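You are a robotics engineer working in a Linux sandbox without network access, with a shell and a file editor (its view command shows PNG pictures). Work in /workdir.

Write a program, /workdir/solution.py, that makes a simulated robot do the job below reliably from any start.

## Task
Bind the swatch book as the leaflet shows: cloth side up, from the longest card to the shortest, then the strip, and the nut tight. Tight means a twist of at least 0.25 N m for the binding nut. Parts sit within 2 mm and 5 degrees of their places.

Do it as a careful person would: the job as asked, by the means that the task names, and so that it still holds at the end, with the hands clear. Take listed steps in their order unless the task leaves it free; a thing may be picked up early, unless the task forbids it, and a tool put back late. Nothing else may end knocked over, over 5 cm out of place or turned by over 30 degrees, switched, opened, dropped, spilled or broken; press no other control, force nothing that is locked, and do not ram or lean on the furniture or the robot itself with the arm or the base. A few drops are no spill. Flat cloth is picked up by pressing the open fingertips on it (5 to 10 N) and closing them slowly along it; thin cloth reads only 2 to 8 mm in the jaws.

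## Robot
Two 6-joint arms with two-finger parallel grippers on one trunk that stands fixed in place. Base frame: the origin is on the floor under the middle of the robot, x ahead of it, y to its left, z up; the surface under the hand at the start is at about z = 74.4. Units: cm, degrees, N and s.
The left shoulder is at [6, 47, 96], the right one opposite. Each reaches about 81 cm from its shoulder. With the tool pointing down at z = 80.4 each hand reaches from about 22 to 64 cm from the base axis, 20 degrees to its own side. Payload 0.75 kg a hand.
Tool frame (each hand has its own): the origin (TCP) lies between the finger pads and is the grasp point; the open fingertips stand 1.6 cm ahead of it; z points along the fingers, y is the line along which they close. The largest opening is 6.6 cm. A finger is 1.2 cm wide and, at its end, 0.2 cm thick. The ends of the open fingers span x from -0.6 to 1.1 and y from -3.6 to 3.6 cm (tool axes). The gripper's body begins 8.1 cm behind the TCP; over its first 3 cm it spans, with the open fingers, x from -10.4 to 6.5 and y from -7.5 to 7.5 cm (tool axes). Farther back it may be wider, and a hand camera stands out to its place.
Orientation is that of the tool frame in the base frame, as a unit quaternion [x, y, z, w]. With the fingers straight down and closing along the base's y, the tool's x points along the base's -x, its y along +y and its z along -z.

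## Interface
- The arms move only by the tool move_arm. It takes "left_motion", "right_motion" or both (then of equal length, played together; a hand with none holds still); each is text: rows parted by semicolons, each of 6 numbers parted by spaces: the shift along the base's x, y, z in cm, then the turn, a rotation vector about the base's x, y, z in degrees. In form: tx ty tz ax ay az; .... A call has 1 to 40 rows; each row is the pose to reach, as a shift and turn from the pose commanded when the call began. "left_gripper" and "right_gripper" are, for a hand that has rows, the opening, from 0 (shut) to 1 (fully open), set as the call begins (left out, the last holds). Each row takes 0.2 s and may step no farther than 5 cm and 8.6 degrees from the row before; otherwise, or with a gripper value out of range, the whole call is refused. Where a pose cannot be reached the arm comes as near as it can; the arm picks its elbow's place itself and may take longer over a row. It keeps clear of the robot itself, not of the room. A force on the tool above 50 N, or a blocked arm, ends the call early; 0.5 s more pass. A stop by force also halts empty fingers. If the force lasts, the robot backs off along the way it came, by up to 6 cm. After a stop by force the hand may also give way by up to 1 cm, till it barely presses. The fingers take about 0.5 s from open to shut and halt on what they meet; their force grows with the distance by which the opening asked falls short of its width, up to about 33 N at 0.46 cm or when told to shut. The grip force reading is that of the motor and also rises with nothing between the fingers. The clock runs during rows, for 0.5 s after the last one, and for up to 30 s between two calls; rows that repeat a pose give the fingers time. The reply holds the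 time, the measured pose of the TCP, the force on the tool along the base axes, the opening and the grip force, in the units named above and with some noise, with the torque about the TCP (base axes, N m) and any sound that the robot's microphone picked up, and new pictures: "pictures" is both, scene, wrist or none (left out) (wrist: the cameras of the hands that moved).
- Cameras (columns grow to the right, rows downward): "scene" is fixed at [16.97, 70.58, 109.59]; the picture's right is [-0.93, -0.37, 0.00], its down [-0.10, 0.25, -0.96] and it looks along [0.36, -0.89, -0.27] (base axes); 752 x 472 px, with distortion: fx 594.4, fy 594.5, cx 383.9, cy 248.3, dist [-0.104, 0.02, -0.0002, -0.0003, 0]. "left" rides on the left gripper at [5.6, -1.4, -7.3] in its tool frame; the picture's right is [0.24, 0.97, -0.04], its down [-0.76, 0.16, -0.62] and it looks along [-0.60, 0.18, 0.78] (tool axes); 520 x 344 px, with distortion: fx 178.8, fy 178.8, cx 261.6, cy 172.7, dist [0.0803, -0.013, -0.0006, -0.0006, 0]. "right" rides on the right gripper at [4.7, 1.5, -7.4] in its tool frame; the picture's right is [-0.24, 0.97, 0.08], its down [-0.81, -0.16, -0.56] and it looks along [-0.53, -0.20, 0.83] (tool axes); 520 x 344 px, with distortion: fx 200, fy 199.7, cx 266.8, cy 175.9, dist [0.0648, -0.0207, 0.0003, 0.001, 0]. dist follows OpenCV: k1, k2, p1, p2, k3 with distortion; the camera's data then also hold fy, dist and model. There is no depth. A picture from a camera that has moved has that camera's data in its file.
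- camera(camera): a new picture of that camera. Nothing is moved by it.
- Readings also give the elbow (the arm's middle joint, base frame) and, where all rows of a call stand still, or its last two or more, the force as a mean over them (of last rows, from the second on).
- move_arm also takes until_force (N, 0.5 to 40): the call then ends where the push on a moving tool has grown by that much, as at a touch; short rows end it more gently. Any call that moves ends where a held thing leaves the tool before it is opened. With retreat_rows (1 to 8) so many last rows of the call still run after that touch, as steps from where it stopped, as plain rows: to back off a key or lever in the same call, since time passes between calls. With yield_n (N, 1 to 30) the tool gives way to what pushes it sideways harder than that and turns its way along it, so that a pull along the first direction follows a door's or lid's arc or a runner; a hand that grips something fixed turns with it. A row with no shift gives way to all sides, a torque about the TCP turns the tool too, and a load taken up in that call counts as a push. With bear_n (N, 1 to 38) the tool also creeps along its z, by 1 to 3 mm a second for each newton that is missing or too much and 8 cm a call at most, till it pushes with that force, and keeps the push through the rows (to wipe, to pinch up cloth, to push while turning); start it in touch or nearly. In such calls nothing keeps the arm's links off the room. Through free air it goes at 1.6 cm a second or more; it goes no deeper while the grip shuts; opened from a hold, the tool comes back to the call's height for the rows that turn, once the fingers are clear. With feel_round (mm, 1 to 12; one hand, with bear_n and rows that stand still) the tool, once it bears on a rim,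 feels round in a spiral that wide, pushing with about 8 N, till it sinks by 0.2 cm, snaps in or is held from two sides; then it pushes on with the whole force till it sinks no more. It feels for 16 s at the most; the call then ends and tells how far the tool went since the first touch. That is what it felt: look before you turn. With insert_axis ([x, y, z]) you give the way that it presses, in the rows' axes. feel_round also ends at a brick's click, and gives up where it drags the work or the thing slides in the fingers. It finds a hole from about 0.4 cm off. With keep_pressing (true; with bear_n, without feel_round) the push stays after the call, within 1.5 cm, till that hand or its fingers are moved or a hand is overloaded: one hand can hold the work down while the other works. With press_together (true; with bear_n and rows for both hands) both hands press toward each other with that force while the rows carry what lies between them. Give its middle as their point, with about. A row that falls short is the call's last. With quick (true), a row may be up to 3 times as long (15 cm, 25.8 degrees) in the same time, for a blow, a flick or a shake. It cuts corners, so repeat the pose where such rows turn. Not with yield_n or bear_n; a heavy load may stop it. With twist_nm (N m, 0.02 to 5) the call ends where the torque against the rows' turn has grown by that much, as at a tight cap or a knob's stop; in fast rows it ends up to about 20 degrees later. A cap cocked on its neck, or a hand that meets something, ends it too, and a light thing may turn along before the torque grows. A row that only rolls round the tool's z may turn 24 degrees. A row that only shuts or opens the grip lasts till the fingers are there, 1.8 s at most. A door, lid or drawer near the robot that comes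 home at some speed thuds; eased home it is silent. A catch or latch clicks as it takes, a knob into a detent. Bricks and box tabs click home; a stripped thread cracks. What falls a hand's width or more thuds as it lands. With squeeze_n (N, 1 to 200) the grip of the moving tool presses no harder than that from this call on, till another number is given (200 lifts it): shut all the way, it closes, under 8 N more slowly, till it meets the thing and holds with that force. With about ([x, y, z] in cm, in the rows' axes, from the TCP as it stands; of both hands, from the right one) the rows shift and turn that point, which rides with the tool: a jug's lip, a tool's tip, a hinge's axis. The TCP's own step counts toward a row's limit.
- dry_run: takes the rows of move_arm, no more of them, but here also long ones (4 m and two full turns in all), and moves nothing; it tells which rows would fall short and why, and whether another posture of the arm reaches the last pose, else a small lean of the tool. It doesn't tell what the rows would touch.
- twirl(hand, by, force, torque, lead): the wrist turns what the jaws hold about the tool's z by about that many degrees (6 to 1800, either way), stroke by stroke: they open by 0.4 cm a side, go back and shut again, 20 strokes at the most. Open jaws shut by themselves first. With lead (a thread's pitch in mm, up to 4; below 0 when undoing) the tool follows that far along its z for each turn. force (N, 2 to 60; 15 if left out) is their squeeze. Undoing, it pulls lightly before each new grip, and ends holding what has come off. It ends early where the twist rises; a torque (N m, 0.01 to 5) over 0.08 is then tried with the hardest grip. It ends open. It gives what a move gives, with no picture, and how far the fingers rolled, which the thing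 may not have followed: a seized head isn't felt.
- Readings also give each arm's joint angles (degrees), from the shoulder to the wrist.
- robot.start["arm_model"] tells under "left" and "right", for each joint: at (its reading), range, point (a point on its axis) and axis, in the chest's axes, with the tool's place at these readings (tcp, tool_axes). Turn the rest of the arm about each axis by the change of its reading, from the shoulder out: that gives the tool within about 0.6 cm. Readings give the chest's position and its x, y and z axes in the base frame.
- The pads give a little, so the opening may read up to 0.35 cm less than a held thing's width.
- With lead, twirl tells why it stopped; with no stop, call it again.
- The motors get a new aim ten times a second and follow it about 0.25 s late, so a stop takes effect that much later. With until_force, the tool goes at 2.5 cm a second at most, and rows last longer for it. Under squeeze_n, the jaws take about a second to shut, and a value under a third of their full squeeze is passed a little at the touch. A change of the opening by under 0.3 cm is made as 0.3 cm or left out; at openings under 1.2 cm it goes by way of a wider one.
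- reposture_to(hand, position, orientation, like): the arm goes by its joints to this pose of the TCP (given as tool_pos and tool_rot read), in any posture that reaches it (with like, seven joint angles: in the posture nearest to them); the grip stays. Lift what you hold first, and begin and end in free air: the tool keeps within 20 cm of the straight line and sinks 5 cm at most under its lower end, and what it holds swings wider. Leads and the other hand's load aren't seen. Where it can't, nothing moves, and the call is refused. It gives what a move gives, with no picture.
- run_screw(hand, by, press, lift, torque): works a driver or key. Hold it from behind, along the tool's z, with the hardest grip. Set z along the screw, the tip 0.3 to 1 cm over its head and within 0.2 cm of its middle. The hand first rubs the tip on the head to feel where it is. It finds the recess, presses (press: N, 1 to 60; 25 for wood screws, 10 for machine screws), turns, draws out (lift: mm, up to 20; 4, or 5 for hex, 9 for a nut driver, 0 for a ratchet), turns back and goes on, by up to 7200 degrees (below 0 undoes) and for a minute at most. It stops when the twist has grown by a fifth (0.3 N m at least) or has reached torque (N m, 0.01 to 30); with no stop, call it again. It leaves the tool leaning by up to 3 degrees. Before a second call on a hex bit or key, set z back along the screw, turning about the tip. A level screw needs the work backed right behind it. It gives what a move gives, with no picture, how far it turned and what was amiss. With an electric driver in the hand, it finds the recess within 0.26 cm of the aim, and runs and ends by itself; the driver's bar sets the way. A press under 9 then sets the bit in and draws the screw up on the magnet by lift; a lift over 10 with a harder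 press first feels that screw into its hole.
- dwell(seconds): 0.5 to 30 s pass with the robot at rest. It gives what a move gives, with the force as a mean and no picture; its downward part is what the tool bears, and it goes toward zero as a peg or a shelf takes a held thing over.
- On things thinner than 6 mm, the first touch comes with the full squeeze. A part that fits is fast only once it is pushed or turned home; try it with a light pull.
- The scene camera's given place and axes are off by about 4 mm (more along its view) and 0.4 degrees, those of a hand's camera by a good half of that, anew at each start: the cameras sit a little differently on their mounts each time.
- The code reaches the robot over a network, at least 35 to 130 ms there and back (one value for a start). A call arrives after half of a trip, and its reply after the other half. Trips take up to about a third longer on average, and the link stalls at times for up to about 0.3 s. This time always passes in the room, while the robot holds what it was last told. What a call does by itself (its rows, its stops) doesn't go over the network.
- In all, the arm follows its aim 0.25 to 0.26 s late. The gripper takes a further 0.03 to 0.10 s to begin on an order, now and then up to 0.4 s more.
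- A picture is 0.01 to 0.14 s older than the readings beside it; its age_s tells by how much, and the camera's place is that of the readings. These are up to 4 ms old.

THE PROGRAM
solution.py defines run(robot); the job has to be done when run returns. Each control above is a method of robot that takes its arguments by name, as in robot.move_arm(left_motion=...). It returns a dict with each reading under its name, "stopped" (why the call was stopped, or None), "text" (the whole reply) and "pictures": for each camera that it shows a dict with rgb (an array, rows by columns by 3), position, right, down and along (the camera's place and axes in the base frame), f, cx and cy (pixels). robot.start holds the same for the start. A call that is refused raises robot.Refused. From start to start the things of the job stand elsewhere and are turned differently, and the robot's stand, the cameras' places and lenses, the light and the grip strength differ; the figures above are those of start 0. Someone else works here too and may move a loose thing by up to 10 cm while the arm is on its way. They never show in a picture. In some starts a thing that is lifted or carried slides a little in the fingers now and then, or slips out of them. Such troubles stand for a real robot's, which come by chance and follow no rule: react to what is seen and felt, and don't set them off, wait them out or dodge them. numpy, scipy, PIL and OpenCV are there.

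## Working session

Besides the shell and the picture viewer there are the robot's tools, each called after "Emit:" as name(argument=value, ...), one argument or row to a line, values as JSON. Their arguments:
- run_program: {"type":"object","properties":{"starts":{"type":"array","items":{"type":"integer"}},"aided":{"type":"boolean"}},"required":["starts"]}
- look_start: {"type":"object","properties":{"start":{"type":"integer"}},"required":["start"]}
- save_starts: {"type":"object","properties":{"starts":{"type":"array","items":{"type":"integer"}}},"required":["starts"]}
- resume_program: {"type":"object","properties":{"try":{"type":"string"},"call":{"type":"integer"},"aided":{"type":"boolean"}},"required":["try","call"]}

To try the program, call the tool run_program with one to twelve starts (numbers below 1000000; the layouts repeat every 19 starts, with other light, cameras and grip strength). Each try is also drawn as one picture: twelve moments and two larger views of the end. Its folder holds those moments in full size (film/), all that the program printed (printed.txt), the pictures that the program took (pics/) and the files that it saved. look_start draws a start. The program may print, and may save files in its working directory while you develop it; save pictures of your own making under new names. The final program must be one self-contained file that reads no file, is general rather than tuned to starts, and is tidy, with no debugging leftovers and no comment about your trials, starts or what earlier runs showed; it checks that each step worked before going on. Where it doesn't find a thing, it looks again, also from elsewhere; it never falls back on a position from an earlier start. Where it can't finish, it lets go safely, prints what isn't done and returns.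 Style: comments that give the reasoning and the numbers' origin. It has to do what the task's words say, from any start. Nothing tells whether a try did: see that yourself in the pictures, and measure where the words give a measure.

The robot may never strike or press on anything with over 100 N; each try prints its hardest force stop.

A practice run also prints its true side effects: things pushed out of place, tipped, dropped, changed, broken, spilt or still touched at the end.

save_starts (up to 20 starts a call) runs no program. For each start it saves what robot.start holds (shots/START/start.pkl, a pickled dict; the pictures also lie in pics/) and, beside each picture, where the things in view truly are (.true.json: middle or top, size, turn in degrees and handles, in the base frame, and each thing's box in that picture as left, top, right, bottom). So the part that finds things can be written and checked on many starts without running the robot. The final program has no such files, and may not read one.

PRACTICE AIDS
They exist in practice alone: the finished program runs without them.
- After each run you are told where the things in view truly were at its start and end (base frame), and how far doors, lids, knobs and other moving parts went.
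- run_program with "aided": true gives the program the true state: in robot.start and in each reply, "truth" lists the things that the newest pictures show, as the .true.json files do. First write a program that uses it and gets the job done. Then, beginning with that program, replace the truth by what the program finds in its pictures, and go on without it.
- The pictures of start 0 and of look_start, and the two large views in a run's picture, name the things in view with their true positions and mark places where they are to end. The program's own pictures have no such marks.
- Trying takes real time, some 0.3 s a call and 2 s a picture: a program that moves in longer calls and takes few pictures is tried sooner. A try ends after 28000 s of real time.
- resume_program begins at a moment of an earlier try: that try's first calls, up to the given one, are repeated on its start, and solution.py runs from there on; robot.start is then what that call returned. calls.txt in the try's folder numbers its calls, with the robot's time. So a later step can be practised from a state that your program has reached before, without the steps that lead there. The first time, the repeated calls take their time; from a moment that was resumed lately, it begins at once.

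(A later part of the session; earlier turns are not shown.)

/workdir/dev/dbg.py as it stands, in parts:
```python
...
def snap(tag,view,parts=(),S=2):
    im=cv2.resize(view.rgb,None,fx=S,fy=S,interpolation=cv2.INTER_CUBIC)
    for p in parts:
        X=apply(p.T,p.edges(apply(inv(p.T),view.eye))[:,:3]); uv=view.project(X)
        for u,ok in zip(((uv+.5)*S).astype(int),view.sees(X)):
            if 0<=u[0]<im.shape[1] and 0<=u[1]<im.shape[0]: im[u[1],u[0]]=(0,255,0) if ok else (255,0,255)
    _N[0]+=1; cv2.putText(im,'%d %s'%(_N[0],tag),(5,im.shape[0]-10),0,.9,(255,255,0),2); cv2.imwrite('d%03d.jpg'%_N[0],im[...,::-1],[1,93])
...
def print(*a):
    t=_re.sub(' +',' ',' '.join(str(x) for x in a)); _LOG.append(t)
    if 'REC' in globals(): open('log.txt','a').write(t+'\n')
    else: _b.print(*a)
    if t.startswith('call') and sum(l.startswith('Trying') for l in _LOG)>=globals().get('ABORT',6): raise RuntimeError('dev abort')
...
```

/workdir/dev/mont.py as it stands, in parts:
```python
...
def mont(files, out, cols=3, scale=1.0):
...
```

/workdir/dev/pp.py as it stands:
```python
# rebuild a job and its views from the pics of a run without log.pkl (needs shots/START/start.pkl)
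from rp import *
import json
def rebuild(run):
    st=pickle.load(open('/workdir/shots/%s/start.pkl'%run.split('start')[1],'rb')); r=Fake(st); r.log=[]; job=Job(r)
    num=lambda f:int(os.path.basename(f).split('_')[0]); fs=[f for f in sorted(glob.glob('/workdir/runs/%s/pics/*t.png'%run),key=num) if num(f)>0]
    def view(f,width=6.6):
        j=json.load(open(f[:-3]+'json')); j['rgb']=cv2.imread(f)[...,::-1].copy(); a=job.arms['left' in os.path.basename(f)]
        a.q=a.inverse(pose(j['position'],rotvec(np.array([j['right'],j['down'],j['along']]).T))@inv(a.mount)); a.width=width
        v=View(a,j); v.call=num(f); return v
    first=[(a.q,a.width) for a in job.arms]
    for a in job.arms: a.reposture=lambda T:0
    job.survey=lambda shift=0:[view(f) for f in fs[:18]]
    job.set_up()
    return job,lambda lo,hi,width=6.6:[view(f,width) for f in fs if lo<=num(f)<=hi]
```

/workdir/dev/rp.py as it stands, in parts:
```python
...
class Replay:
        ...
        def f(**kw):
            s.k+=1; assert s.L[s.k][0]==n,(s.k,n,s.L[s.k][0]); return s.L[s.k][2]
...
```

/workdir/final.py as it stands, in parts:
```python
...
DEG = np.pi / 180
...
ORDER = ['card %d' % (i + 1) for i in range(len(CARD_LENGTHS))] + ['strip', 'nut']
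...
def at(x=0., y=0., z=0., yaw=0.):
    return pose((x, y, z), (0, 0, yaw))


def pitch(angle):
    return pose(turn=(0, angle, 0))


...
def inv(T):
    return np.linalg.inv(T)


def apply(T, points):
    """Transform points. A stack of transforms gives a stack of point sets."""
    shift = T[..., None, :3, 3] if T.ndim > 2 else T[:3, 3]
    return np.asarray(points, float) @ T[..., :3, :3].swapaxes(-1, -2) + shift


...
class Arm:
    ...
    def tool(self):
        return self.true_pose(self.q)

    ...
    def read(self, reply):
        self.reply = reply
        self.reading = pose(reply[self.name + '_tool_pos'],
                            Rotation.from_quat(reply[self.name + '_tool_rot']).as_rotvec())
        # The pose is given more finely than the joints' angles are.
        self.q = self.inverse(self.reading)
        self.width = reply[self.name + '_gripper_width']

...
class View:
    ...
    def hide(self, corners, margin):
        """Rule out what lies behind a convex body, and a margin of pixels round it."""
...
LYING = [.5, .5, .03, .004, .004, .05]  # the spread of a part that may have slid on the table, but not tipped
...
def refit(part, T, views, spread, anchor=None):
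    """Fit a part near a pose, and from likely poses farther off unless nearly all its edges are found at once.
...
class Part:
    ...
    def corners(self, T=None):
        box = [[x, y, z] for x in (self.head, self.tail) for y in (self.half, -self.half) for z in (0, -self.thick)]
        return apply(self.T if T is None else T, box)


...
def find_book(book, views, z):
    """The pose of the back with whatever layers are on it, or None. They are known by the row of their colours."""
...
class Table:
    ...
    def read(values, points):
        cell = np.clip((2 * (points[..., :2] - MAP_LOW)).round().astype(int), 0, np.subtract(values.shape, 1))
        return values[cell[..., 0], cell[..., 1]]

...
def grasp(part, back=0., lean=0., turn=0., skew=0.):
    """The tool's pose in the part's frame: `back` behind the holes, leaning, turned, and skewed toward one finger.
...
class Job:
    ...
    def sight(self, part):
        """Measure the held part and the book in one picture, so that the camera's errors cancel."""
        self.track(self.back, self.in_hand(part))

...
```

View /workdir/v/a.png

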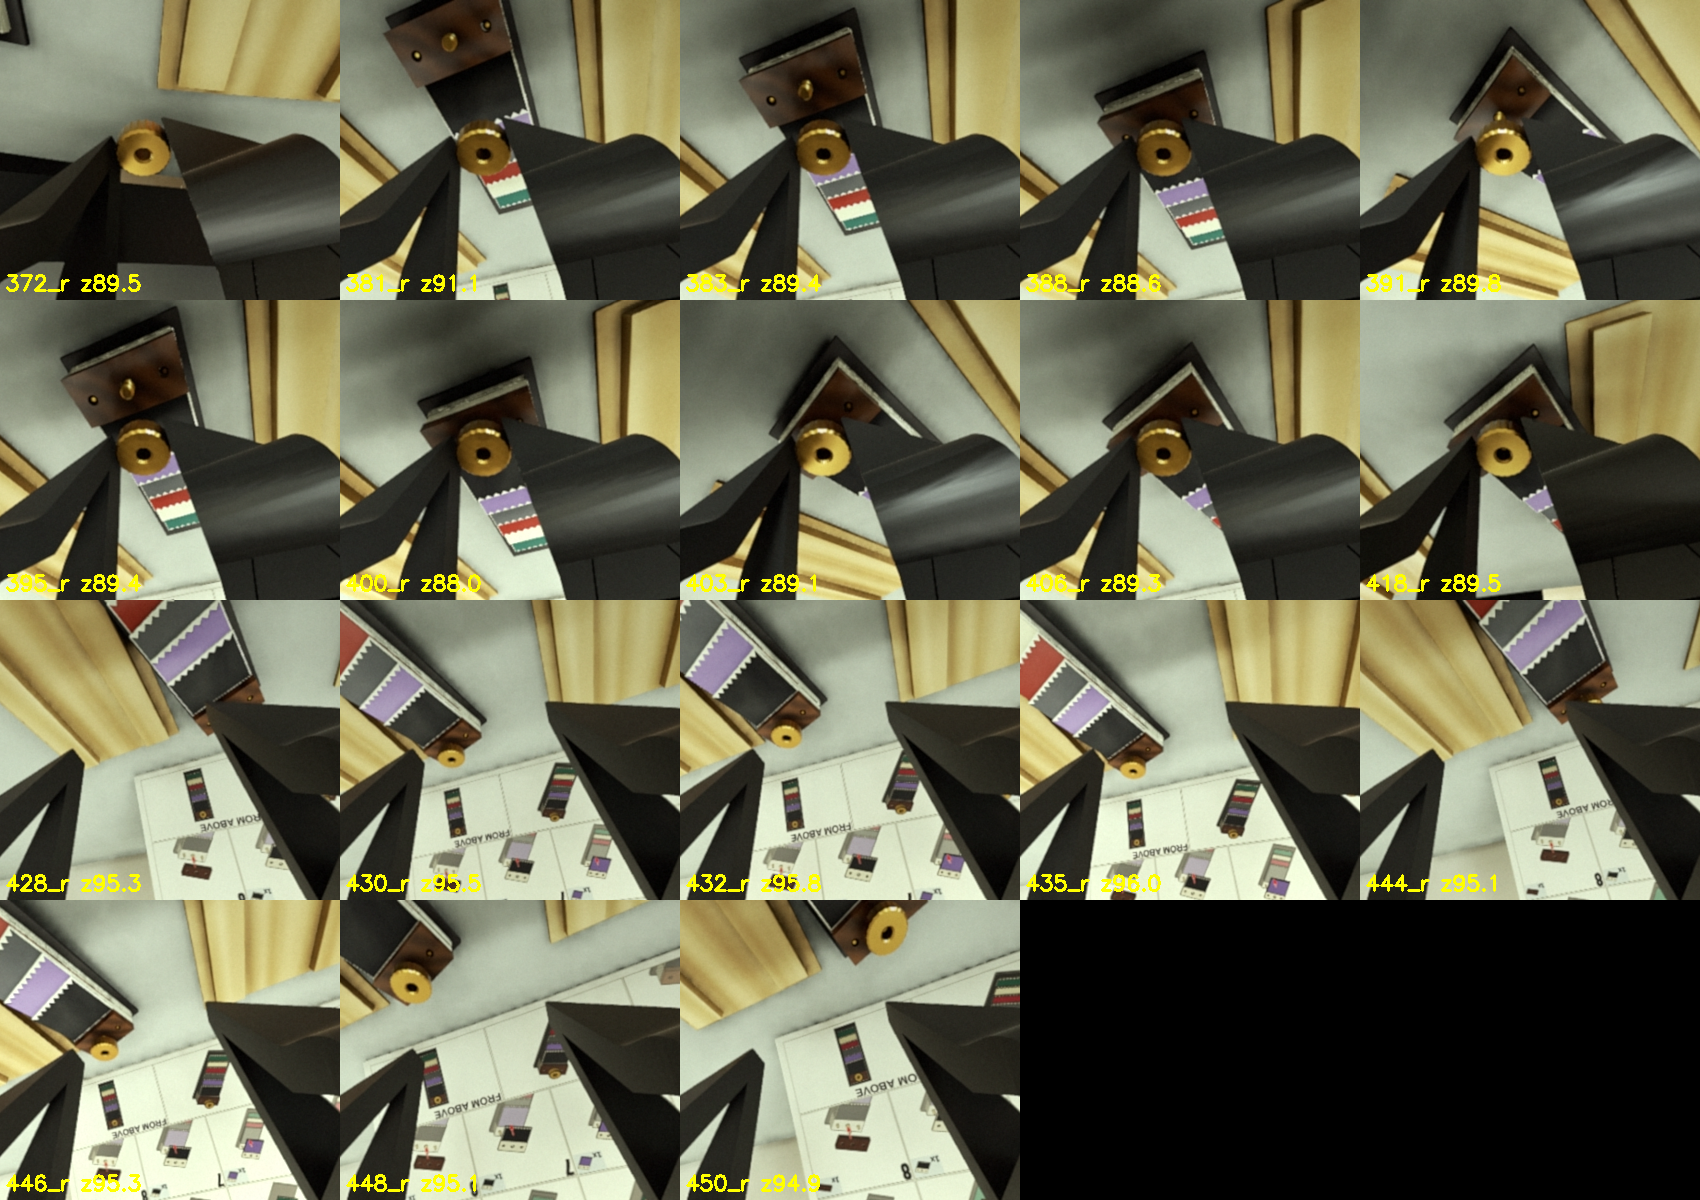

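```bash
cd /workdir; cat src/p4.py; sed -n 1,75p src/p3.py; sed -n 1,20p dev/dbg.py; cat dev/off.py | head -30
```

```text
# ---------------------------------------------------------------------------------------------------------------------
# Measuring the parts by their edges

# An edge point is a row: place (3), direction (3), outward normal (3) and the mix of colour channels (3) that gets
# brighter along the normal. Green and blue set white off from every cloth; all zero stands for any change of colour.
WHITER, BRIGHTER, ANY = np.array([0, .5, .5]), np.ones(3) / 3, np.zeros(3)
TABLE_GREY = 170  # the brightness that the table is scaled to, which leaves room for white
GLARE = .02  # blur shifts an edge by about this much toward its darker side
GLANCING = .35  # the sine of the flattest view that still shows the nut's hole
FOUND = .36  # the least share of a part's edges that shows it is there; clutter alone gives up to about 0.25
LYING = [.5, .5, .03, .004, .004, .05]  # the spread of a part that may have slid on the table, but not tipped
SCATTER = np.random.default_rng(0).normal(0, 1.7, (2500, 6))  # poses to be tried, in spreads; a few pixels apart


def line(a, b, normal, mix, step=.25):
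    a, b = np.array(a, float), np.array(b, float)
    count = max(3, int(norm(b - a) / step))
    return np.c_[np.linspace(a, b, count + 2)[1:-1], np.tile(np.r_[unit(b - a), normal, mix], (count, 1))]


def circle(centre, radius, mix, count=12):
    angles = np.arange(count) * 2 * np.pi / count
    out = np.c_[np.cos(angles), np.sin(angles), 0 * angles]
    return np.c_[centre + radius * out, np.cross([0, 0, 1], out), out, np.tile(mix, (count, 1))]


def rectangle(back, front, half, mix):
    return np.r_[line([front, -half, 0], [front, half, 0], [1, 0, 0], mix),
                 line([back, -half, 0], [back, half, 0], [-1, 0, 0], mix),
                 line([back, half, 0], [front, half, 0], [0, 1, 0], mix),
                 line([back, -half, 0], [front, -half, 0], [0, -1, 0], mix)]


def silhouette(edges, eye, depth):
    """Where a side face is in view, the outline runs along its lower edge."""
    facing = ((eye - edges[:, :3]) * edges[:, 6:9]).sum(1) > 0
    edges[facing, 2] -= depth
    return edges


def nut_outline(eye):
    """A nut that has fallen may be seen from any side. From beside it, the wheel's flanks and the collar show too."""
    slope, side = unit(eye + [0, 0, NUT_MIDDLE])[2], unit(np.cross([0, 0, 1], eye))
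    depth = np.copysign(NUT_WHEEL, slope)
    edges = [silhouette(circle([0, 0, depth / 2 - NUT_MIDDLE], NUT_RADIUS - GLARE, ANY, 36), eye, depth)]
    if abs(slope) < .6:
        edges += [line(NUT_RADIUS * out, NUT_RADIUS * out - [0, 0, 2 * NUT_MIDDLE], out, ANY) for out in (side, -side)]
    if abs(slope) < GLANCING:
        collar = circle([0, 0, -THICK['nut']], COLLAR, ANY, 24)
        edges.append(collar[collar[:, 6:9] @ unit(eye) * np.sign(slope) > .2])
    return np.concatenate(edges)


def steepness(change, mix):
    return np.where(mix.any(-1), (change * mix).sum(-1), norm(change) / np.sqrt(3))


def find_edges(view, T, edges, radius):
    """Search `radius` pixels across each edge point for a near and steep change of colour.

    Returns the points' places, the pixels per cm of their shift, their misses in pixels, and weights.
    """
    places = apply(T, edges[:, :3])
    if not len(edges):
        return places, places, places[:, 0], places[:, 0]
    pixels = view.project(places)
    slope = np.stack([(view.project(places + .01 * e) - pixels) / .01 for e in np.eye(3)], 1)
    along = unit(np.einsum('ni,nij->nj', edges[:, 3:6] @ T[:3, :3].T, slope))
    across = along[:, ::-1] * [1, -1]
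    across *= np.sign(np.einsum('ni,nij,nj->n', edges[:, 6:9] @ T[:3, :3].T, slope, across))[:, None]
    steps = np.arange(-radius - 1, radius + 1.01, .5)
    probes = pixels[:, None] + steps[:, None] * across[:, None]
    profile = sum(cv2.remap(view.smooth, (probes + s * along[:, None]).astype(np.float32), None, cv2.INTER_CUBIC,
                            borderMode=cv2.BORDER_REPLICATE) for s in (-.7, .7)) / 2
    rise = steepness(profile[:, 2:] - profile[:, :-2], edges[:, None, 9:])
    peak = (rise[:, 1:-1] >= rise[:, 2:]) & (rise[:, 1:-1] > rise[:, :-2])
    merit = np.sqrt(np.maximum(peak * rise[:, 1:-1], 0)) * np.exp(-.5 * (steps[2:-2] / radius) ** 2)
    k, n = merit.argmax(1), np.arange(len(places))
    # A parabola through three samples places the edge between them. A rise under 1.5 grey levels is grain.
    before, top, after = rise[n, k], rise[n, k + 1], rise[n, k + 2]
    miss = steps[k + 2] + np.clip(.25 * (before - after) / np.minimum(before - 2 * top + after, -1e-6), -.5, .5)
    weight = np.clip((top * peak[n, k] - 1.5) / 6, 0, 1)
    return places, np.einsum('nij,nj->ni', slope, across), miss, weight


def fit(T, model, views, spread, radii=(6, 4, 3, 2, 2), anchor=None):
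    """Move a body's pose till its edges lie on the pictures' edges.

    `spread` tells how far it may plausibly shift (3), turn (3) and grow (1), in the axes of `anchor`.
    Each of the `radii` is one round of search and robust least squares.
    Returns the pose, the growth, and the share of the visible edge points that were found.
    """
    anchor = level(T) if anchor is None else anchor
    start, x, prior = inv(anchor) @ T, np.zeros(7), 1 / np.square(spread)
    for radius in radii:
        rows, misses, weights, crosswise = [], [], [], []
        for view in views:
            edges = model(apply(inv(T), view.eye))
            edges[:, :3] *= 1 + x[6]
            edges = edges[view.sees(apply(T, edges[:, :3]))]
            places, slope, miss, weight = find_edges(view, T, edges, radius)
            local = slope @ anchor[:3, :3]
            rows.append(np.c_[local, np.cross(apply(inv(anchor), places) - x[:3], local),
                              ((places - T[:3, 3]) * slope).sum(1)])
            misses.append(miss)
            weights.append(weight)
            crosswise.append(np.abs(edges[:, 6]) > .7)
        A, miss, weight, cross = map(np.concatenate, (rows, misses, weights, crosswise))
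        step = np.zeros(7)
        for soft in (radius, radius / 2, radius / 4):
            w = weight / (1 + ((miss - A @ step) / soft) ** 2) / radius
            step = np.linalg.solve(A.T @ (A * w[:, None]) + np.diag(prior), A.T @ (miss * w) - prior * x)
        x += step
        T = anchor @ pose(x[:3], x[3:6]) @ start
    # A long part that has slid along itself still shows its sides, so its few cross edges count as much as they do.
    found = weight * (np.abs(miss - A @ step) < 1.)
    share = np.sqrt(np.prod([(found[group].sum() + 1) / (group.sum() + 2) for group in (cross, ~cross)]))
    return T, x[6], share * min(len(found) / 20, 1)  # a few points prove little


def likely_moves(part, T, views, spread, anchor, count=5):
    """Of the SCATTER of the anchor, those few distinct poses that put the part's edges on the most contrast."""
    moved = np.tile(np.eye(4), (len(SCATTER), 1, 1))
    moved[:, :3, 3] = SCATTER[:, :3] * spread[:3]
    moved[:, :3, :3] = Rotation.from_rotvec(SCATTER[:, 3:] * spread[3:]).as_matrix()
    moved = anchor @ moved
    poses, score = moved @ inv(anchor) @ T, np.zeros(len(moved))
    for view in views:
        edges = part.edges(apply(inv(T), view.eye))
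        edges = edges[view.sees(apply(T, edges[:, :3]))]
        if len(edges):
            places, _, normals, mix = np.split(edges[::len(edges) // 60 + 1], 4, axis=1)
            step = normals * norm(apply(T, places) - view.eye)[:, None] * 2.5 / view.focal[0]  # 2.5 pixels
            change = view.colours(apply(poses, places + step)) - view.colours(apply(poses, places - step))
            score += np.clip(steepness(change, mix) / 20, 0, 1).sum(1)
    corners = part.corners(poses)
    for _ in range(count):
        best = score.argmax()
        yield moved[best]
        score[norm(corners - corners[best]).mean(1) < .3] = -1


def refit(part, T, views, spread, anchor=None):
    """Fit a part near a pose, and from likely poses farther off unless nearly all its edges are found at once.

    Returns the best pose and its share of edges. The nearest fit is given up only for a clearly better one.
    """
    anchor = level(T) if anchor is None else anchor

    def fit_from(start):
        return fit(start @ inv(anchor) @ T, part.edges, views, spread + [1e-5], (5, 3, 2, 2), start)[::2]

    fits = [fit_from(anchor)]
    if fits[0][1] < .8:
        fits += map(fit_from, likely_moves(part, T, views, spread, anchor))
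    return max(fits, key=lambda f: f[1] + .06 * (f is fits[0]))


class Part:
    """A part of the book. Its frame T lies on its top face at the middle hole, with x toward the head."""

    def __init__(self, kind, scale, T, length=None):
        self.kind, self.scale, self.T = kind, scale, T
        self.length = length or {'back': BACK_LENGTH, 'strip': 2 * HEAD, 'nut': 2 * NUT_RADIUS}[kind]
        self.name = 'card %d' % (CARD_LENGTHS.index(length) + 1) if kind == 'card' else kind
        self.held = None  # its pose in the tool frame, while it is in a hand
        self.snags = []  # for each failure to take it, the places where the fingers were
        self.layers = []  # for the back: the parts that are on it
        self.height = 0.  # of its top over the back's, in the bound book
        self.colour, self.under = None, None  # its colour, and that of what it lies on in the bound book
        self.pale = False  # for a card: whether its cloth is nearly as white as its head

    def outline(self, eye):
        """The edges, but for the holes, as seen from a point of the part's frame."""
        eye = eye / self.scale
        if self.kind == 'back':
            edges = silhouette(rectangle(BACK_HEAD - BACK_LENGTH, BACK_HEAD, BACK_HALF, BRIGHTER), eye, THICK['back'])
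        elif self.kind == 'nut':
            edges = nut_outline(eye)
        elif self.kind == 'strip':
            edges = silhouette(rectangle(GLARE - HEAD, HEAD - GLARE, HALF - GLARE, ANY), eye, THICK['strip'])
        else:
            tail, half = HEAD - self.length, HALF - RIM
            edges = silhouette(rectangle(tail - GLARE, HEAD + GLARE, HALF + GLARE, -WHITER), eye, THICK['card'] / 2)
            # In the hand's shadow the white head may be darker than what lies behind it. So may a pale cloth, whose
            # border hardly shows on the white card.
            edges[self.pale | (edges[:, 0] > CLOTH), 9:] = ANY
            if not self.pale:
                edges = np.r_[edges, line([CLOTH, -half, 0], [CLOTH, half, 0], [1, 0, 0], WHITER),
                              line([tail + .5, half, 0], [CLOTH, half, 0], [0, 1, 0], WHITER),
                              line([tail + .5, -half, 0], [CLOTH, -half, 0], [0, -1, 0], WHITER)]
        edges[:, :3] *= self.scale
        return edges

    def edges(self, eye):
        """All edges in view. The back's include those of the layers on it, which hide one another."""
        edges = self.outline(eye)
        for layer in self.layers:
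            rays = (eye - edges[:, :3]) / (eye[2] - edges[:, 2:3])
            crossings = [edges[:, :3] + share * (layer.height - edges[:, 2:3]) * rays for share in (0, .5, 1)]
            own = layer.outline(eye - [0, 0, layer.height])
            own[:, 2] += layer.height
            edges = np.r_[edges[layer.gap(crossings, np.eye(4)).min(0) > .1], own]
        holes = {'back': [], 'nut': HOLES[:1] if abs(unit(eye)[2]) > GLANCING else []}.get(self.kind, HOLES)
        z = (-.1 if eye[2] > 0 else .1 - self.thick) * (self.kind == 'nut')  # the nut's is countersunk at both ends
        for y, radius in holes:
            edges = np.r_[edges, circle([0, y * self.scale, z], radius * self.scale, BRIGHTER)]
        return edges

    @property
    def stack(self):
        return sum(layer.thick for layer in self.layers)

    @property
    def thick(self):
        return THICK[self.kind] * self.scale

    @property
    def half(self):
        return {'back': BACK_HALF, 'nut': NUT_RADIUS}.get(self.kind, HALF) * self.scale

    @property
    def head(self):
        return {'back': BACK_HEAD, 'nut': NUT_RADIUS}.get(self.kind, HEAD) * self.scale

    @property
    def tail(self):
        return self.head - self.length * self.scale

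    def gap(self, points, T=None):
        """How far points lie outside the outline, seen from above."""
        local = apply(inv(level(self.T if T is None else T)), points)
        return np.max([local[..., 0] - self.head, self.tail - local[..., 0], np.abs(local[..., 1]) - self.half], 0)

    def corners(self, T=None):
        box = [[x, y, z] for x in (self.head, self.tail) for y in (self.half, -self.half) for z in (0, -self.thick)]
        return apply(self.T if T is None else T, box)


def find_fingers(arm, views):
    """Find how the camera truly sits in the hand: in the mean of many pictures only the open fingers stay sharp."""
    # Three edges of an open fingertip, as the camera sees it: from, to and outward normal (tool axes).
    outline = (([.79, 3.31, 1.58], [-.2, 3.32, 1.58], [0, -1, 0]), ([-.2, 3.32, 1.58], [-.47, 3.32, 0], [0, -1, 0]),
               ([.79, 3.31, 1.58], [1, 3.9, .6], [1, 0, 1]))
    edges = np.concatenate([line(a * m, b * m, n * m, BRIGHTER, .15)
                            for m in np.array([[1, 1, 1], [1, -1, 1]]) for a, b, n in outline])
    mean = copy.copy(views[0])
    mean.smooth, mean.free = np.mean([v.smooth for v in views], 0), np.ones_like(mean.free)
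    T = fit(mean.tool, lambda eye: edges.copy(), [mean], [1, 1, 1] + [1e-5] * 4, (14, 10, 6, 4, 2, 2), mean.tool)[0]
    arm.errors[6:9] -= apply(inv(mean.tool), T[:3, 3])


# ---------------------------------------------------------------------------------------------------------------------
# Pictures and calibration

MAP_RES = 8  # cells per cm of a picture drawn from above: about the cameras' detail at 25 cm
# How large the arms' errors may be, in the order of Arm.errors. The description puts the tool some millimetres and
# degrees off, which points to the wrist's joints. The camera's place in the hand is known by then, from the fingers.
ERROR_SPREAD = np.r_[np.array([1, 1, 1, 3, 2, 3]) * DEG, .03, .03, .03, .3, .3, .3]


def grid(low, high, z, res):
    x, y = np.meshgrid(np.arange(low[0], high[0], 1 / res), np.arange(low[1], high[1], 1 / res), indexing='ij')
    return np.dstack([x, y, np.full_like(x, z)])


class View:
    """A hand camera's picture, placed by the arm's calibration. `free` marks the pixels that nothing near hides."""

    def __init__(self, arm, picture):
        self.arm, self.q, self.rgb = arm, arm.q, picture['rgb']
        self.focal = np.array([picture['f'], picture['fy']])
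        self.centre = np.array([picture['cx'], picture['cy']])
        self.dist = np.array(picture['dist'], float)
        self.smooth = cv2.GaussianBlur(self.rgb.astype(np.float32), (0, 0), .7) * arm.balance
        self.free = np.pad(np.ones(np.subtract(self.rgb.shape[:2], 6), np.uint8), 3)
        self.place()
        for side in (-1, 1):
            self.hide(apply(self.tool, (FINGER + [0, arm.width / 2, 0]) * [1, side, 1]), 5)

    def place(self):
        self.tool = self.arm.true_pose(self.q)
        self.camera = self.tool @ at(*self.arm.errors[6:9]) @ self.arm.mount
        self.eye = self.camera[:3, 3]

    def hide(self, corners, margin):
        """Rule out what lies behind a convex body, and a margin of pixels round it."""
        points = np.concatenate([s * corners[:, None] + (1 - s) * corners for s in (0, .2, .35, .5)]).reshape(-1, 3)
        ahead = (points - self.eye) @ self.camera[:3, 2] > .3
        if ahead.any():
            hull = cv2.convexHull(self.project(points[ahead]).round().astype(np.int32))
            cv2.fillConvexPoly(self.free, hull, 0)
            cv2.polylines(self.free, [hull], True, 0, 2 * margin)

    def project(self, points):
        """OpenCV's lens model, capped so that points far outside the picture don't fold back into it."""
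        local = (points - self.eye) @ self.camera[:3, :3]
        x = local[..., :2] / np.maximum(local[..., 2:], .05)
        r2 = np.minimum((x * x).sum(-1, keepdims=True), 3.)
        k = self.dist
        skew = 2 * k[2:4] * x[..., :1] * x[..., 1:] + k[3:1:-1] * (r2 + 2 * x * x)
        return (x * (1 + k[0] * r2 + k[1] * r2 ** 2) + np.clip(skew, -.05, .05)) * self.focal + self.centre

    def sees(self, points):
        """Which points are in free view. The picture's corners, over 58 degrees off its axis, are left out."""
        pixel = np.clip(self.project(points), 0, np.subtract(self.free.shape[::-1], 1)).round().astype(int)
        return (self.free[pixel[..., 1], pixel[..., 0]] > 0) & (unit(points - self.eye) @ self.camera[:3, 2] > .53)

    def rays(self, pixels):
        """Directions of pixels in the camera's own axes."""
        K = np.array([[self.focal[0], 0, self.centre[0]], [0, self.focal[1], self.centre[1]], [0, 0, 1]])
        until = (cv2.TERM_CRITERIA_COUNT + cv2.TERM_CRITERIA_EPS, 30, 1e-6)
        x = cv2.undistortPointsIter(np.array(pixels, float).reshape(-1, 1, 2), K, self.dist, None, None, until)
        return unit(np.c_[x[:, 0], np.ones(len(x))])

    def colours(self, points):
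        pixels = self.project(points).astype(np.float32)
        found = cv2.remap(self.smooth, pixels.reshape(len(pixels), -1, 2), None, cv2.INTER_LINEAR,
                          borderMode=cv2.BORDER_REPLICATE)
        return found.reshape(points.shape)

    def from_above(self, z, slant):
        """The picture drawn onto the level z, out to `slant` times the camera's height: colours, validity, places."""
        radius = (self.eye[2] - z) * np.sqrt(slant ** 2 - 1)
        low = np.maximum(np.floor(self.eye[:2] - radius), MAP_LOW)
np.set_printoptions(precision=2, suppress=True, linewidth=200)
_N=[0]
def snap(tag,view,parts=(),S=2):
    im=cv2.resize(view.rgb,None,fx=S,fy=S,interpolation=cv2.INTER_CUBIC)
    for p in parts:
        X=apply(p.T,p.edges(apply(inv(p.T),view.eye))[:,:3]); uv=view.project(X)
        for u,ok in zip(((uv+.5)*S).astype(int),view.sees(X)):
            if 0<=u[0]<im.shape[1] and 0<=u[1]<im.shape[0]: im[u[1],u[0]]=(0,255,0) if ok else (255,0,255)
    _N[0]+=1; cv2.putText(im,'%d %s'%(_N[0],tag),(5,im.shape[0]-10),0,.9,(255,255,0),2); cv2.imwrite('d%03d.jpg'%_N[0],im[...,::-1],[1,93])
def six(T): return np.r_[T[:3,3],rotvec(T)/DEG]
def truth_parts(T):
    out={}; LEN=dict(green=16.5,cream=14.5,red=12.5,grey=10.5,purple=8.5,black=6.5)
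    s=[t['size'][1]/18.4 for t in T if t['name']=='swatch book back'][0]
    for t in T:
        k=t['name'].split()[0]; c=t['centre']; M=at(*c,(t['yaw']+90)*DEG)
        if t['name']=='swatch book back': out['back']=Part('back',s,M@at(s*7.3,0,-1.7*s),18.4)
        elif k in LEN and 'swatch' in t['name']: out[k]=Part('card',s,M@at(s*(LEN[k]/2-1.3),0,.15),LEN[k])
        elif t['name']=='binding strip': out['strip']=Part('strip',s,M@at(0,0,.4*s),2.6)
        elif t['name']=='binding nut': out['nut']=Part('nut',s,M@at(0,0,.7*s),2.5)
    return out
import pickle,glob,sys,time
sys.path.insert(0,'/workdir/dev')
from mont import mont
for _f in sorted(glob.glob('/workdir/src/p*.py')): exec(compile(open(_f).read(),_f,'exec'))
np.set_printoptions(precision=2, suppress=True, linewidth=200)
class Fake:
    def __init__(s,st): s.start=st
def loadrun(d):
    L=pickle.load(open(glob.glob(f'/workdir/runs/{d}*/log.pkl')[0],'rb')); r=Fake(L[0][2]); A=[Arm(r,n) for n in ('right','left')]; V=[]
    for k,(n,kw,rep) in enumerate(L):
        for a in A:
            if a.name+'_tool_pos' in rep: a.read(rep)
            if a.name in rep.get('pictures',{}): v=View(a,rep['pictures'][a.name]); v.truth=rep.get('truth'); v.call=k; v.width=a.width; V.append(v)
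    return L,A,V
exec(open('/workdir/dev/dbg.py').read())
```

```bash
cd /workdir/dev; cat > a81.py <<'E'
from pp import *
import builtins; print=builtins.print
job,views=rebuild('057_start109')
back=job.back
for n in ORDER[:-1]:
    p=job.loose.pop(n); p.height=p.thick+back.stack; back.layers.append(p)
nut=job.loose['nut']
V={v.call:v for v in views(372,418,2.4)}
W=views(351,353,5)
T=find_book(back,W+[V[381],V[383]],job.table.z+back.thick); print(six(T)); back.T=T
nut.held=inv(grasp(nut))
pickle.dump((job.back.T,),open('/workdir/v/t.pkl','wb'))
arm=job.arms[0]; job.arm=arm
import os; os.chdir('/workdir/v')
for c in (381,383,388,395,400):
    arm.look=lambda:V[c]; arm.width=2.4
    job.sight(nut); print(c,_LOG[-2:],apply(inv(back.T),nut.T[:3,3]))
    if c in (388,400):
        low=V[c].tool; view=V[c+3]; rise=view.tool[2,3]-low[2,3]
        view.hide(nut.corners(view.tool @ nut.held), 4)
        lifted = at(*(view.tool - low)[:3, 3]) @ back.T @ pitch(rise / back.tail)
        fits = [refit(back, T, [view], [.2, .2, .2, .004, .02, .02]) for T in (back.T, lifted)]
        print('pull',(view.tool-low)[:3,3],(view.tool@nut.held-low@nut.held)[:3,3],[(six(inv(back.T)@f[0]),round(f[1],2)) for f in fits])
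        for T in (lifted,fits[0][0],fits[1][0]):
            b=copy.copy(back); b.T=T; snap('x',view,[b])
ims=[cv2.imread('d%03d.jpg'%i)[:500,200:850,::-1] for i in range(1,7)]; mont(ims,'/workdir/v/a.png',3)
E
python3 a81.py
```

```text
back [(0.28, np.float64(1.054))]
  book 0.42 0.06 [  28.49   -7.43   75.4    -0.01    0.02 -114.93]
  book 0.42 0.15 [ 27.57  -5.09  75.48   0.2   -0.67 166.51]
  book 0.40 0.06 [ 28.53  -5.47  75.4    0.05  -0.03 104.38]
  book 0.38 0.09 [ 30.93  -1.07  75.43  -0.26   0.29 105.52]
  book 0.37 0.07 [ 32.56  -7.91  75.41   0.01  -0.02 -59.14]Traceback (most recent call last):
  File "/workdir/dev/a81.py", line 10, in <module>
    T=find_book(back,W+[V[381],V[383]],job.table.z+back.thick); print(six(T)); back.T=T
                                                                      ~~~^^^
  File "<string>", line 10, in six
TypeError: 'NoneType' object is not subscriptable
```

```bash
cd /workdir; cat src/p5.py
```

```text
# ---------------------------------------------------------------------------------------------------------------------
# Finding the parts. Brightness is compared by its logarithm, so that the thresholds are ratios and hold in any light.

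def unevenness(colours):
    return cv2.morphologyEx(np.log(colours + 15), cv2.MORPH_GRADIENT, np.ones((3, 3))).max(-1)


def balance_colours(arm, views, z):
    """Scale a camera's channels so that the table, most of what is plain in its view, is a standard grey."""
    points = grid((36, -50), (62, 50), z, 1)  # the outer part of the reach, past the table's near edge
    samples = [v.colours(points)[v.sees(points) & (unevenness(v.colours(points)) < .06)] for v in views]
    arm.balance = TABLE_GREY / np.median(np.concatenate(samples), 0)
    for view in views:
        view.smooth *= arm.balance


def consensus(views, points, measure=View.colours, best=5):
    """The median of a measure over those views that see each point best; zero where none sees it."""
    values = np.array([measure(v, points) for v in views])
    detail = np.array([v.sees(points) * (v.eye[2] - points[..., 2]) / norm(v.eye - points) ** 2 for v in views])
    used = (detail > 0) & (detail >= np.sort(detail, 0)[-best:][0])
    ranked = np.sort(np.where(used[..., None], values, np.inf), 0)
    middle = np.take_along_axis(ranked, used.sum(0)[None, ..., None] // 2, 0)[0]
    return np.where(np.isfinite(middle), middle, 0)


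def brassiness(colours):
    """Near 0.5 for brass, 0 for what is grey, and low for what is red or dark."""
    red, green, blue = np.moveaxis(colours, -1, 0)
    return (np.minimum(red, green) - blue) / (red + 25)


def blur(image, sigma):
    return cv2.GaussianBlur(image.astype(np.float32), (0, 0), sigma)


def shifted(image, offset):
    return np.roll(image, -np.round(offset).astype(int), (0, 1))


def peaks(score, radius, least):
    """The cells of a map's local maxima, the highest first."""
    top = (score >= cv2.dilate(score, np.ones((2 * radius + 1,) * 2))) & (score > least)
    return sorted(zip(*np.nonzero(top)), key=lambda cell: -score[cell])


def nearest_views(views, point, count=6):
    return sorted((v for v in views if v.sees(point)), key=lambda v: norm(v.eye - point))[:count]


def find_back(views, z):
    """The back is a dark rectangle with a brighter table on all four sides and brass posts at one end."""
    points = grid(MAP_LOW, MAP_HIGH, z, 2)
    light = blur(np.log(consensus(views, points).max(-1) + 20), 1)
    rim = rectangle(-BACK_LENGTH / 2, BACK_LENGTH / 2, BACK_HALF, ANY)[::5]
    yaws, scores = np.arange(0, 180, 6) * DEG, []
    for yaw in yaws:
        # Probes 1.2 cm inside and outside the rim allow for the kit's scale and the steps of the turn.
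        probes = [apply(at(yaw=yaw), rim[:, :3] + d * rim[:, 6:9]) for d in (-1.2, 1.2)]
        inner, outer = ([shifted(light, 2 * p[:2]) for p in ring] for ring in probes)
        scores.append(np.percentile(outer, 20, 0) - np.percentile(inner, 90, 0))
    found = []
    for cell in peaks(np.max(scores, 0), 8, .15)[:4]:
        ends = [at(*points[cell], yaws[np.argmax(scores, 0)[cell]] + turn) @ at(BACK_LENGTH / 2 - BACK_HEAD)
                for turn in (0, np.pi)]
        for T in ends:
            back = Part('back', 1., T)
            for radii in ((14, 10, 6, 4), (3, 2, 2)):
                back.T, growth, share = fit(back.T, back.edges, views, [1, 1, 1, 1e-4, 1e-4, .1, .05], radii)
                back.scale *= 1 + growth
            posts = apply(back.T, [[0, y * back.scale, h] for y, _ in HOLES for h in (.5, 1, 1.5, 2)])
            brass = np.mean([brassiness(v.colours(posts)).mean() for v in nearest_views(views, posts[0])] or [0])
            if share > .6 and brass > .07 and abs(back.scale - 1) < .2:
                found.append((brass, back))
    print('back', [(round(float(b), 2), round(p.scale, 3)) for b, p in found])  #DBG
    return max(found, key=lambda f: f[0])[1] if found else None


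def whiteness(colours):
    return np.log(colours[..., 1:].mean(-1) + 15)


def sightings(view, z, scale):
    """Likely parts in one picture, as (score, kind, pose on the level z).

    A hole is darker than the whole of a ring round it. Cards and strip show three in a row, the nut one in brass.
    """
    image, valid, points = view.from_above(z, 1.9)
    grey = blur(whiteness(image), .1 * MAP_RES)
    ring = circle([0, 0, 0], .62 * MAP_RES, ANY, 16)[:, :2]  # clear of the hole, and well within the part
    spots = (np.min([shifted(grey, p) for p in ring], 0) - grey) * valid
    wide, row, turn = cv2.dilate(spots, np.ones((3, 3))), np.zeros_like(spots), np.zeros_like(spots)
    for yaw in np.arange(0, 180, 4) * DEG:
        step = at(yaw=yaw)[:2, 1] * HOLES[1][0] * scale * MAP_RES
        three = (np.min([spots, shifted(wide, step), shifted(wide, -step)], 0)
                 + .03 * (spots + shifted(spots, step) + shifted(spots, -step)))
        turn[three > row] = yaw
        row = np.maximum(row, three)
    brass = brassiness(image)
    nut = 2 * spots * np.clip(np.sort([shifted(brass, 1.2 * p) for p in ring], 0)[4], 0, .4)
    return ([(row[c], 'plate', at(*points[c], turn[c])) for c in peaks(row, MAP_RES, .06)]
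            + [(nut[c], 'nut', at(*points[c])) for c in peaks(nut, MAP_RES, .2)])


def all_sightings(views, z, scale):
    """The sightings of all views, best first, as (kind, pose, eye)."""
    found = [(*sighting, view.eye) for view in views for sighting in sightings(view, z, scale)]
    return [sighting[1:] for sighting in sorted(found, key=lambda s: -s[0])]


def on_ray(P, T, eye):
    """Whether a pose P lies on the line of sight to T, within a hole's width."""
    return norm(np.cross(P[:3, 3] - eye, unit(T[:3, 3] - eye))) < .6


def along_ray(part, T, eye, views):
    """Slide a sighting along its ray, from the table to the post's height, to where other views see its holes too."""
    holes = [0] if part.kind == 'nut' else [y * part.scale for y, _ in HOLES]
    ray = (eye - T[:3, 3]) / (eye[2] - T[2, 3])
    poses = [at(*ray * dz) @ T for dz in np.arange(-2.2, 3.5, .15)]
    probes = np.array([[[x, y + v, 0] for x, v in ((0, 0), (.6, 0), (-.6, 0), (0, .6), (0, -.6))] for y in holes])
    points = np.array([apply(P, probes) for P in poses])
    score = 0
    for view in views:
        grey = whiteness(view.colours(points))
        score = score + (np.clip(grey[..., 1:].min(2) - grey[..., 0], 0, 1) * view.sees(points[..., 0, :])).sum(1)
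    return poses[np.argmax(score)]


def contrast(views, points, step):
    """How much the colour differs between the two sides of each point."""
    def measure(view, points):
        return norm(np.log((15 + view.colours(points + step)) / (15 + view.colours(points - step))))[..., None]
    return consensus(views, points, measure, 3)[..., 0]


def length_scores(T, scale, views):
    """For each card length: the contrast at its tail and along its sides, against that within its cloth."""
    x = np.arange(CLOTH - .7, HEAD - max(CARD_LENGTHS) - .5, -.1)
    points = apply(T, scale * np.array([[[u, y, 0] for y in np.linspace(-HALF, HALF, 9)] for u in x]))
    across = np.median(contrast(views, points[:, 1:-1], .2 * T[:3, 0]), 1) + .04
    sides = contrast(views, points[:, [0, -1]], .3 * T[:3, 1]) + .04
    return np.array([np.log(across[np.abs(x - tail - RIM) < .45].max() / across[x > tail + 1].max())
                     + np.log(np.percentile(sides[x > tail], 30, 0)).mean() for tail in HEAD - np.array(CARD_LENGTHS)])


def head_colour(T, views):
    return np.median(consensus(views, apply(T, [[x, y, 0] for x in (-.7, .7) for y in (-1, 1)])), 0)


def is_white(T, views):
    """Whether the face round a row of holes is a card's white head. The strip has the same outline, but is brown."""
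    red, _, blue = head_colour(T, views)
    # With a sheen on it the strip looks nearly grey and has up to 0.7 of the table's light; a head has 0.9 or more.
    return blue > .86 * red and blue > .75 * TABLE_GREY


def identify(kind, T, eye, scale, views):
    """What a sighting may be, as a list of (merit, part). A card may point either way from its holes."""
    part, near = Part('nut' if kind == 'nut' else 'strip', scale, T), nearest_views(views, T[:3, 3])
    part.T = along_ray(part, T, eye, near)
    spread = [.3, .3, .3, .03, .03, .1, 1e-5]
    options = [(0, part)]
    if kind == 'plate' and is_white(part.T, near):
        options = []
        for turn in (0, np.pi):
            card = Part('card', scale, part.T @ at(yaw=turn), min(CARD_LENGTHS))
            T = level(fit(card.T, card.edges, near, spread, (4, 3, 2))[0])
            scores = length_scores(T, scale, views)
            options.append((scores.max() / 10, Part('card', scale, T, CARD_LENGTHS[scores.argmax()])))
    found = []
    for score, part in options:
        T, _, share = fit(part.T, part.edges, near, spread, (4, 3, 2, 2))
        part.T = squared(T)
        part.share = share  #DBG
        if share + score > .5:
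            found.append((share + score, part))
    return found


def find_parts(views, z, scale):
    """The loose parts in these views, by name. Each name and each place goes to its best claimant."""
    found, parts = [], {}
    for kind, T, eye in all_sightings(views, z, scale):
        if not any(on_ray(part.T, T, eye) and merit > .7 for merit, part in found):
            found += identify(kind, T, eye, scale, views)
    for merit, part in sorted(found, key=lambda f: -f[0]):
        if part.name not in parts and all(norm(part.T[:3, 3] - p.T[:3, 3]) > 2.2 * scale for p in parts.values()):
            parts[part.name] = part
            part.merit = merit  #DBG
    return parts


def colour_of(part, T, views):
    """The colour of a part toward its tail."""
    spots = [[x * part.tail, y * part.half, 0] for x in (.5, .7) for y in (-.3, .3)]
    return np.median(consensus(views, apply(T, spots)), 0)


def learn_colours(parts, views):
    """Note how the parts look, given from the back upward."""
    for part in parts:
        part.colour = colour_of(part, part.T, views)
        # Cream cloth has about 0.9 of the head's light in its weakest channel; the next palest has up to 0.75.
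        part.pale = np.all(part.colour > .81 * head_colour(part.T, views))
    for lower, upper in zip(parts, parts[1:]):
        upper.under = lower.colour


def unlikeness(colours, colour):
    """0 for the same colour, about 1 for clearly another. Shadows change the brightness, so the hue counts more."""
    ratio = np.log((colours + 20) / (colour + 20))
    return 2 * norm(ratio - .7 * ratio.mean(-1, keepdims=True))


def is_itself(part, T, views):
    """Whether what fits a part's edges at a pose is not some other part with the same head, such as the book's top."""
    if part.kind == 'card':
        own, other = unlikeness(np.array([part.colour, part.under]), colour_of(part, T, views))
        # The two most alike cloths, grey and purple, are 0.4 apart.
        return own < min(1.2, other + .2) and CARD_LENGTHS[length_scores(T, part.scale, views).argmax()] == part.length
    return part.kind != 'strip' or not is_white(T, views)


def doubt(nut, T, views):
    """What to take off a nut's share of edges, since its outline is much the same on either face.

    An upright nut's top is plain: from the hole outward its light varies by 0.05, but by up to 0.25 over a collar.
    """
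    if fallen(T):
        return .1
    spokes = apply(T, np.linspace(.55, .95, 7)[:, None, None] * circle([0, 0, 0], nut.scale, ANY)[:, :3])
    changes = [np.percentile(np.ptp(np.log(view.colours(spokes)[..., 0] + 15), axis=0), 70) for view in views]
    return min(np.median(changes), .25) - .05


def faces(nut, T):
    """The poses of a nut about the same middle as T: upright, on its top, and on its rim in twelve directions."""
    middle, yaw = at(z=NUT_MIDDLE * nut.scale), np.arctan2(T[1, 2], T[0, 2])
    return [at(*(T @ inv(middle))[:3, 3], yaw + turn * DEG) @ pitch(tilt * DEG) @ middle
            for turn, tilt in [(0, 0), (0, 180)] + [(turn, 90) for turn in range(0, 360, 30)]]


def best_match(part, guesses, views, taken, least):
    """The best fit of a part from these poses, with at least this share of edges and not at a taken place, or None."""
    fits = []
    for T in guesses:
        near = nearest_views(views, T[:3, 3], 4)
        if len(near) > 1:
            if fallen(T):  # a nut's knurls and shadow offer many false edges
                T, share = refit(part, T, near, [.2, .2, .1, .03, .03, .1])
            else:
                T, _, share = fit(T, part.edges, near, [.3, .3, .3, .1, .1, .1, 1e-5], (8, 5, 3, 2, 2))
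            fits.append((T, share - (doubt(part, T, near[:3]) if part.kind == 'nut' else 0)))
    for T, share in sorted(fits, key=lambda f: -f[1]):
        part.share = share  #DBG
        if share > least and all(norm((T - P)[:3, 3]) > 1 for P in taken) and is_itself(part, T, views):
            return squared(T)
    return None


def sighted_poses(part, seen, views, taken):
    """The poses that sightings leave open for a part that was dropped or moved. It may lie askew on something."""
    sighted = []
    for kind, T, eye in seen:
        if (kind == 'nut') == (part.kind == 'nut') and not any(on_ray(P, T, eye) for P in sighted + taken):
            sighted.append(along_ray(part, T, eye, nearest_views(views, T[:3, 3])))
    if part.kind == 'nut':
        return [P for T in sighted[:20] for P in faces(part, T)]
    turns = (0, np.pi) if part.kind == 'card' else (0,)
    tilts = [(0, 0), (0, .15), (0, -.15), (0, .3), (0, -.3), (.25, 0), (-.25, 0)]
    return [T @ at(yaw=turn) @ pose(turn=(*tilt, 0)) for T in sighted[:20] for turn in turns for tilt in tilts]


def rolled_poses(nut, views, z):
    """On its rim the nut shows no hole. It may be at the few spots that are brassier than the table z round them."""
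    points = grid(MAP_LOW, MAP_HIGH, z + nut.half, 2)
    brass = blur(brassiness(consensus(views, points)), 1)
    around = np.percentile([shifted(brass, 2 * p) for p in circle([0, 0, 0], 2 * nut.half, ANY)[:, :2]], 70, 0)
    return [T for cell in peaks(brass - around, 4, .1)[:5] for T in faces(nut, at(*points[cell]) @ at(z=NUT_MIDDLE))]


def find_book(book, views, z):
    """The pose of the back with whatever layers are on it, or None. They are known by the row of their colours."""
    if not book.layers:
        found = find_back(views, z)
        return found.T if found else None
    points, parts = grid(MAP_LOW, MAP_HIGH, z, 2), [book] + book.layers
    unlike = [np.minimum(unlikeness(consensus(views, points + [0, 0, part.height]), part.colour), 1) for part in parts]
    marks = np.array([[x, y, 0] for x in np.arange(book.tail + .6, book.head) for y in (-2, 0, 2)])
    tops = np.max([i * (part.gap(marks, np.eye(4)) < 0) for i, part in enumerate(parts)], 0)
    yaws = np.arange(0, 360, 5) * DEG
    scores = 1 - np.array([np.mean([shifted(unlike[top], 2 * p[:2]) for top, p in zip(tops, turned)], 0)
                           for turned in (apply(at(yaw=yaw), marks) for yaw in yaws)])
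    fits = [(None, FOUND)]
    # Things are moved by up to 10 cm, and a turn may carry the post as far again.
    for cell in peaks(scores.max(0) * (norm(points - book.T[:3, 3]) < 20), 3, .2)[:5]:
        near = nearest_views(views, points[cell], 4)
        if near:
            fits.append(refit(book, at(*points[cell], yaws[scores.argmax(0)[cell]]), near, LYING))
            print('  book %.2f %.2f' % (scores.max(0)[cell], fits[-1][1]), six(fits[-1][0]))  #DBG
    return max(fits, key=lambda f: f[1])[0]
```

```bash
cd /workdir/dev; python3 - <<'E'
s=open('a81.py').read()
s=s.replace("T=find_book(back,W+[V[381],V[383]],job.table.z+back.thick); print(six(T)); back.T=T",
"p=(V[400].tool@inv(grasp(nut)))[:2,3]; T,sh=max((refit(back,at(*p,job.table.z+back.thick,y*DEG),[V[381],V[383]],LYING) for y in range(150,215,6)),key=lambda f:f[1]); print(six(T),sh); back.T=T")
open('a81.py','w').write(s)
E
python3 a81.py
```

```text
back [(0.28, np.float64(1.054))]
[  27.23   -5.86   75.43   -0.37    0.06 -179.37] 0.8133407442282814
  hand [-0.14  0.03  0.23  0.16 -0.08 -0.01] 0.78 2.4
  track back [-0.01 -0.01  0.02 -0.02] 0.86Traceback (most recent call last):
  File "/workdir/dev/a81.py", line 17, in <module>
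    job.sight(nut); print(c,_LOG[-2:],apply(inv(back.T),nut.T[:3,3]))
                            ^^^^
NameError: name '_LOG' is not defined
```

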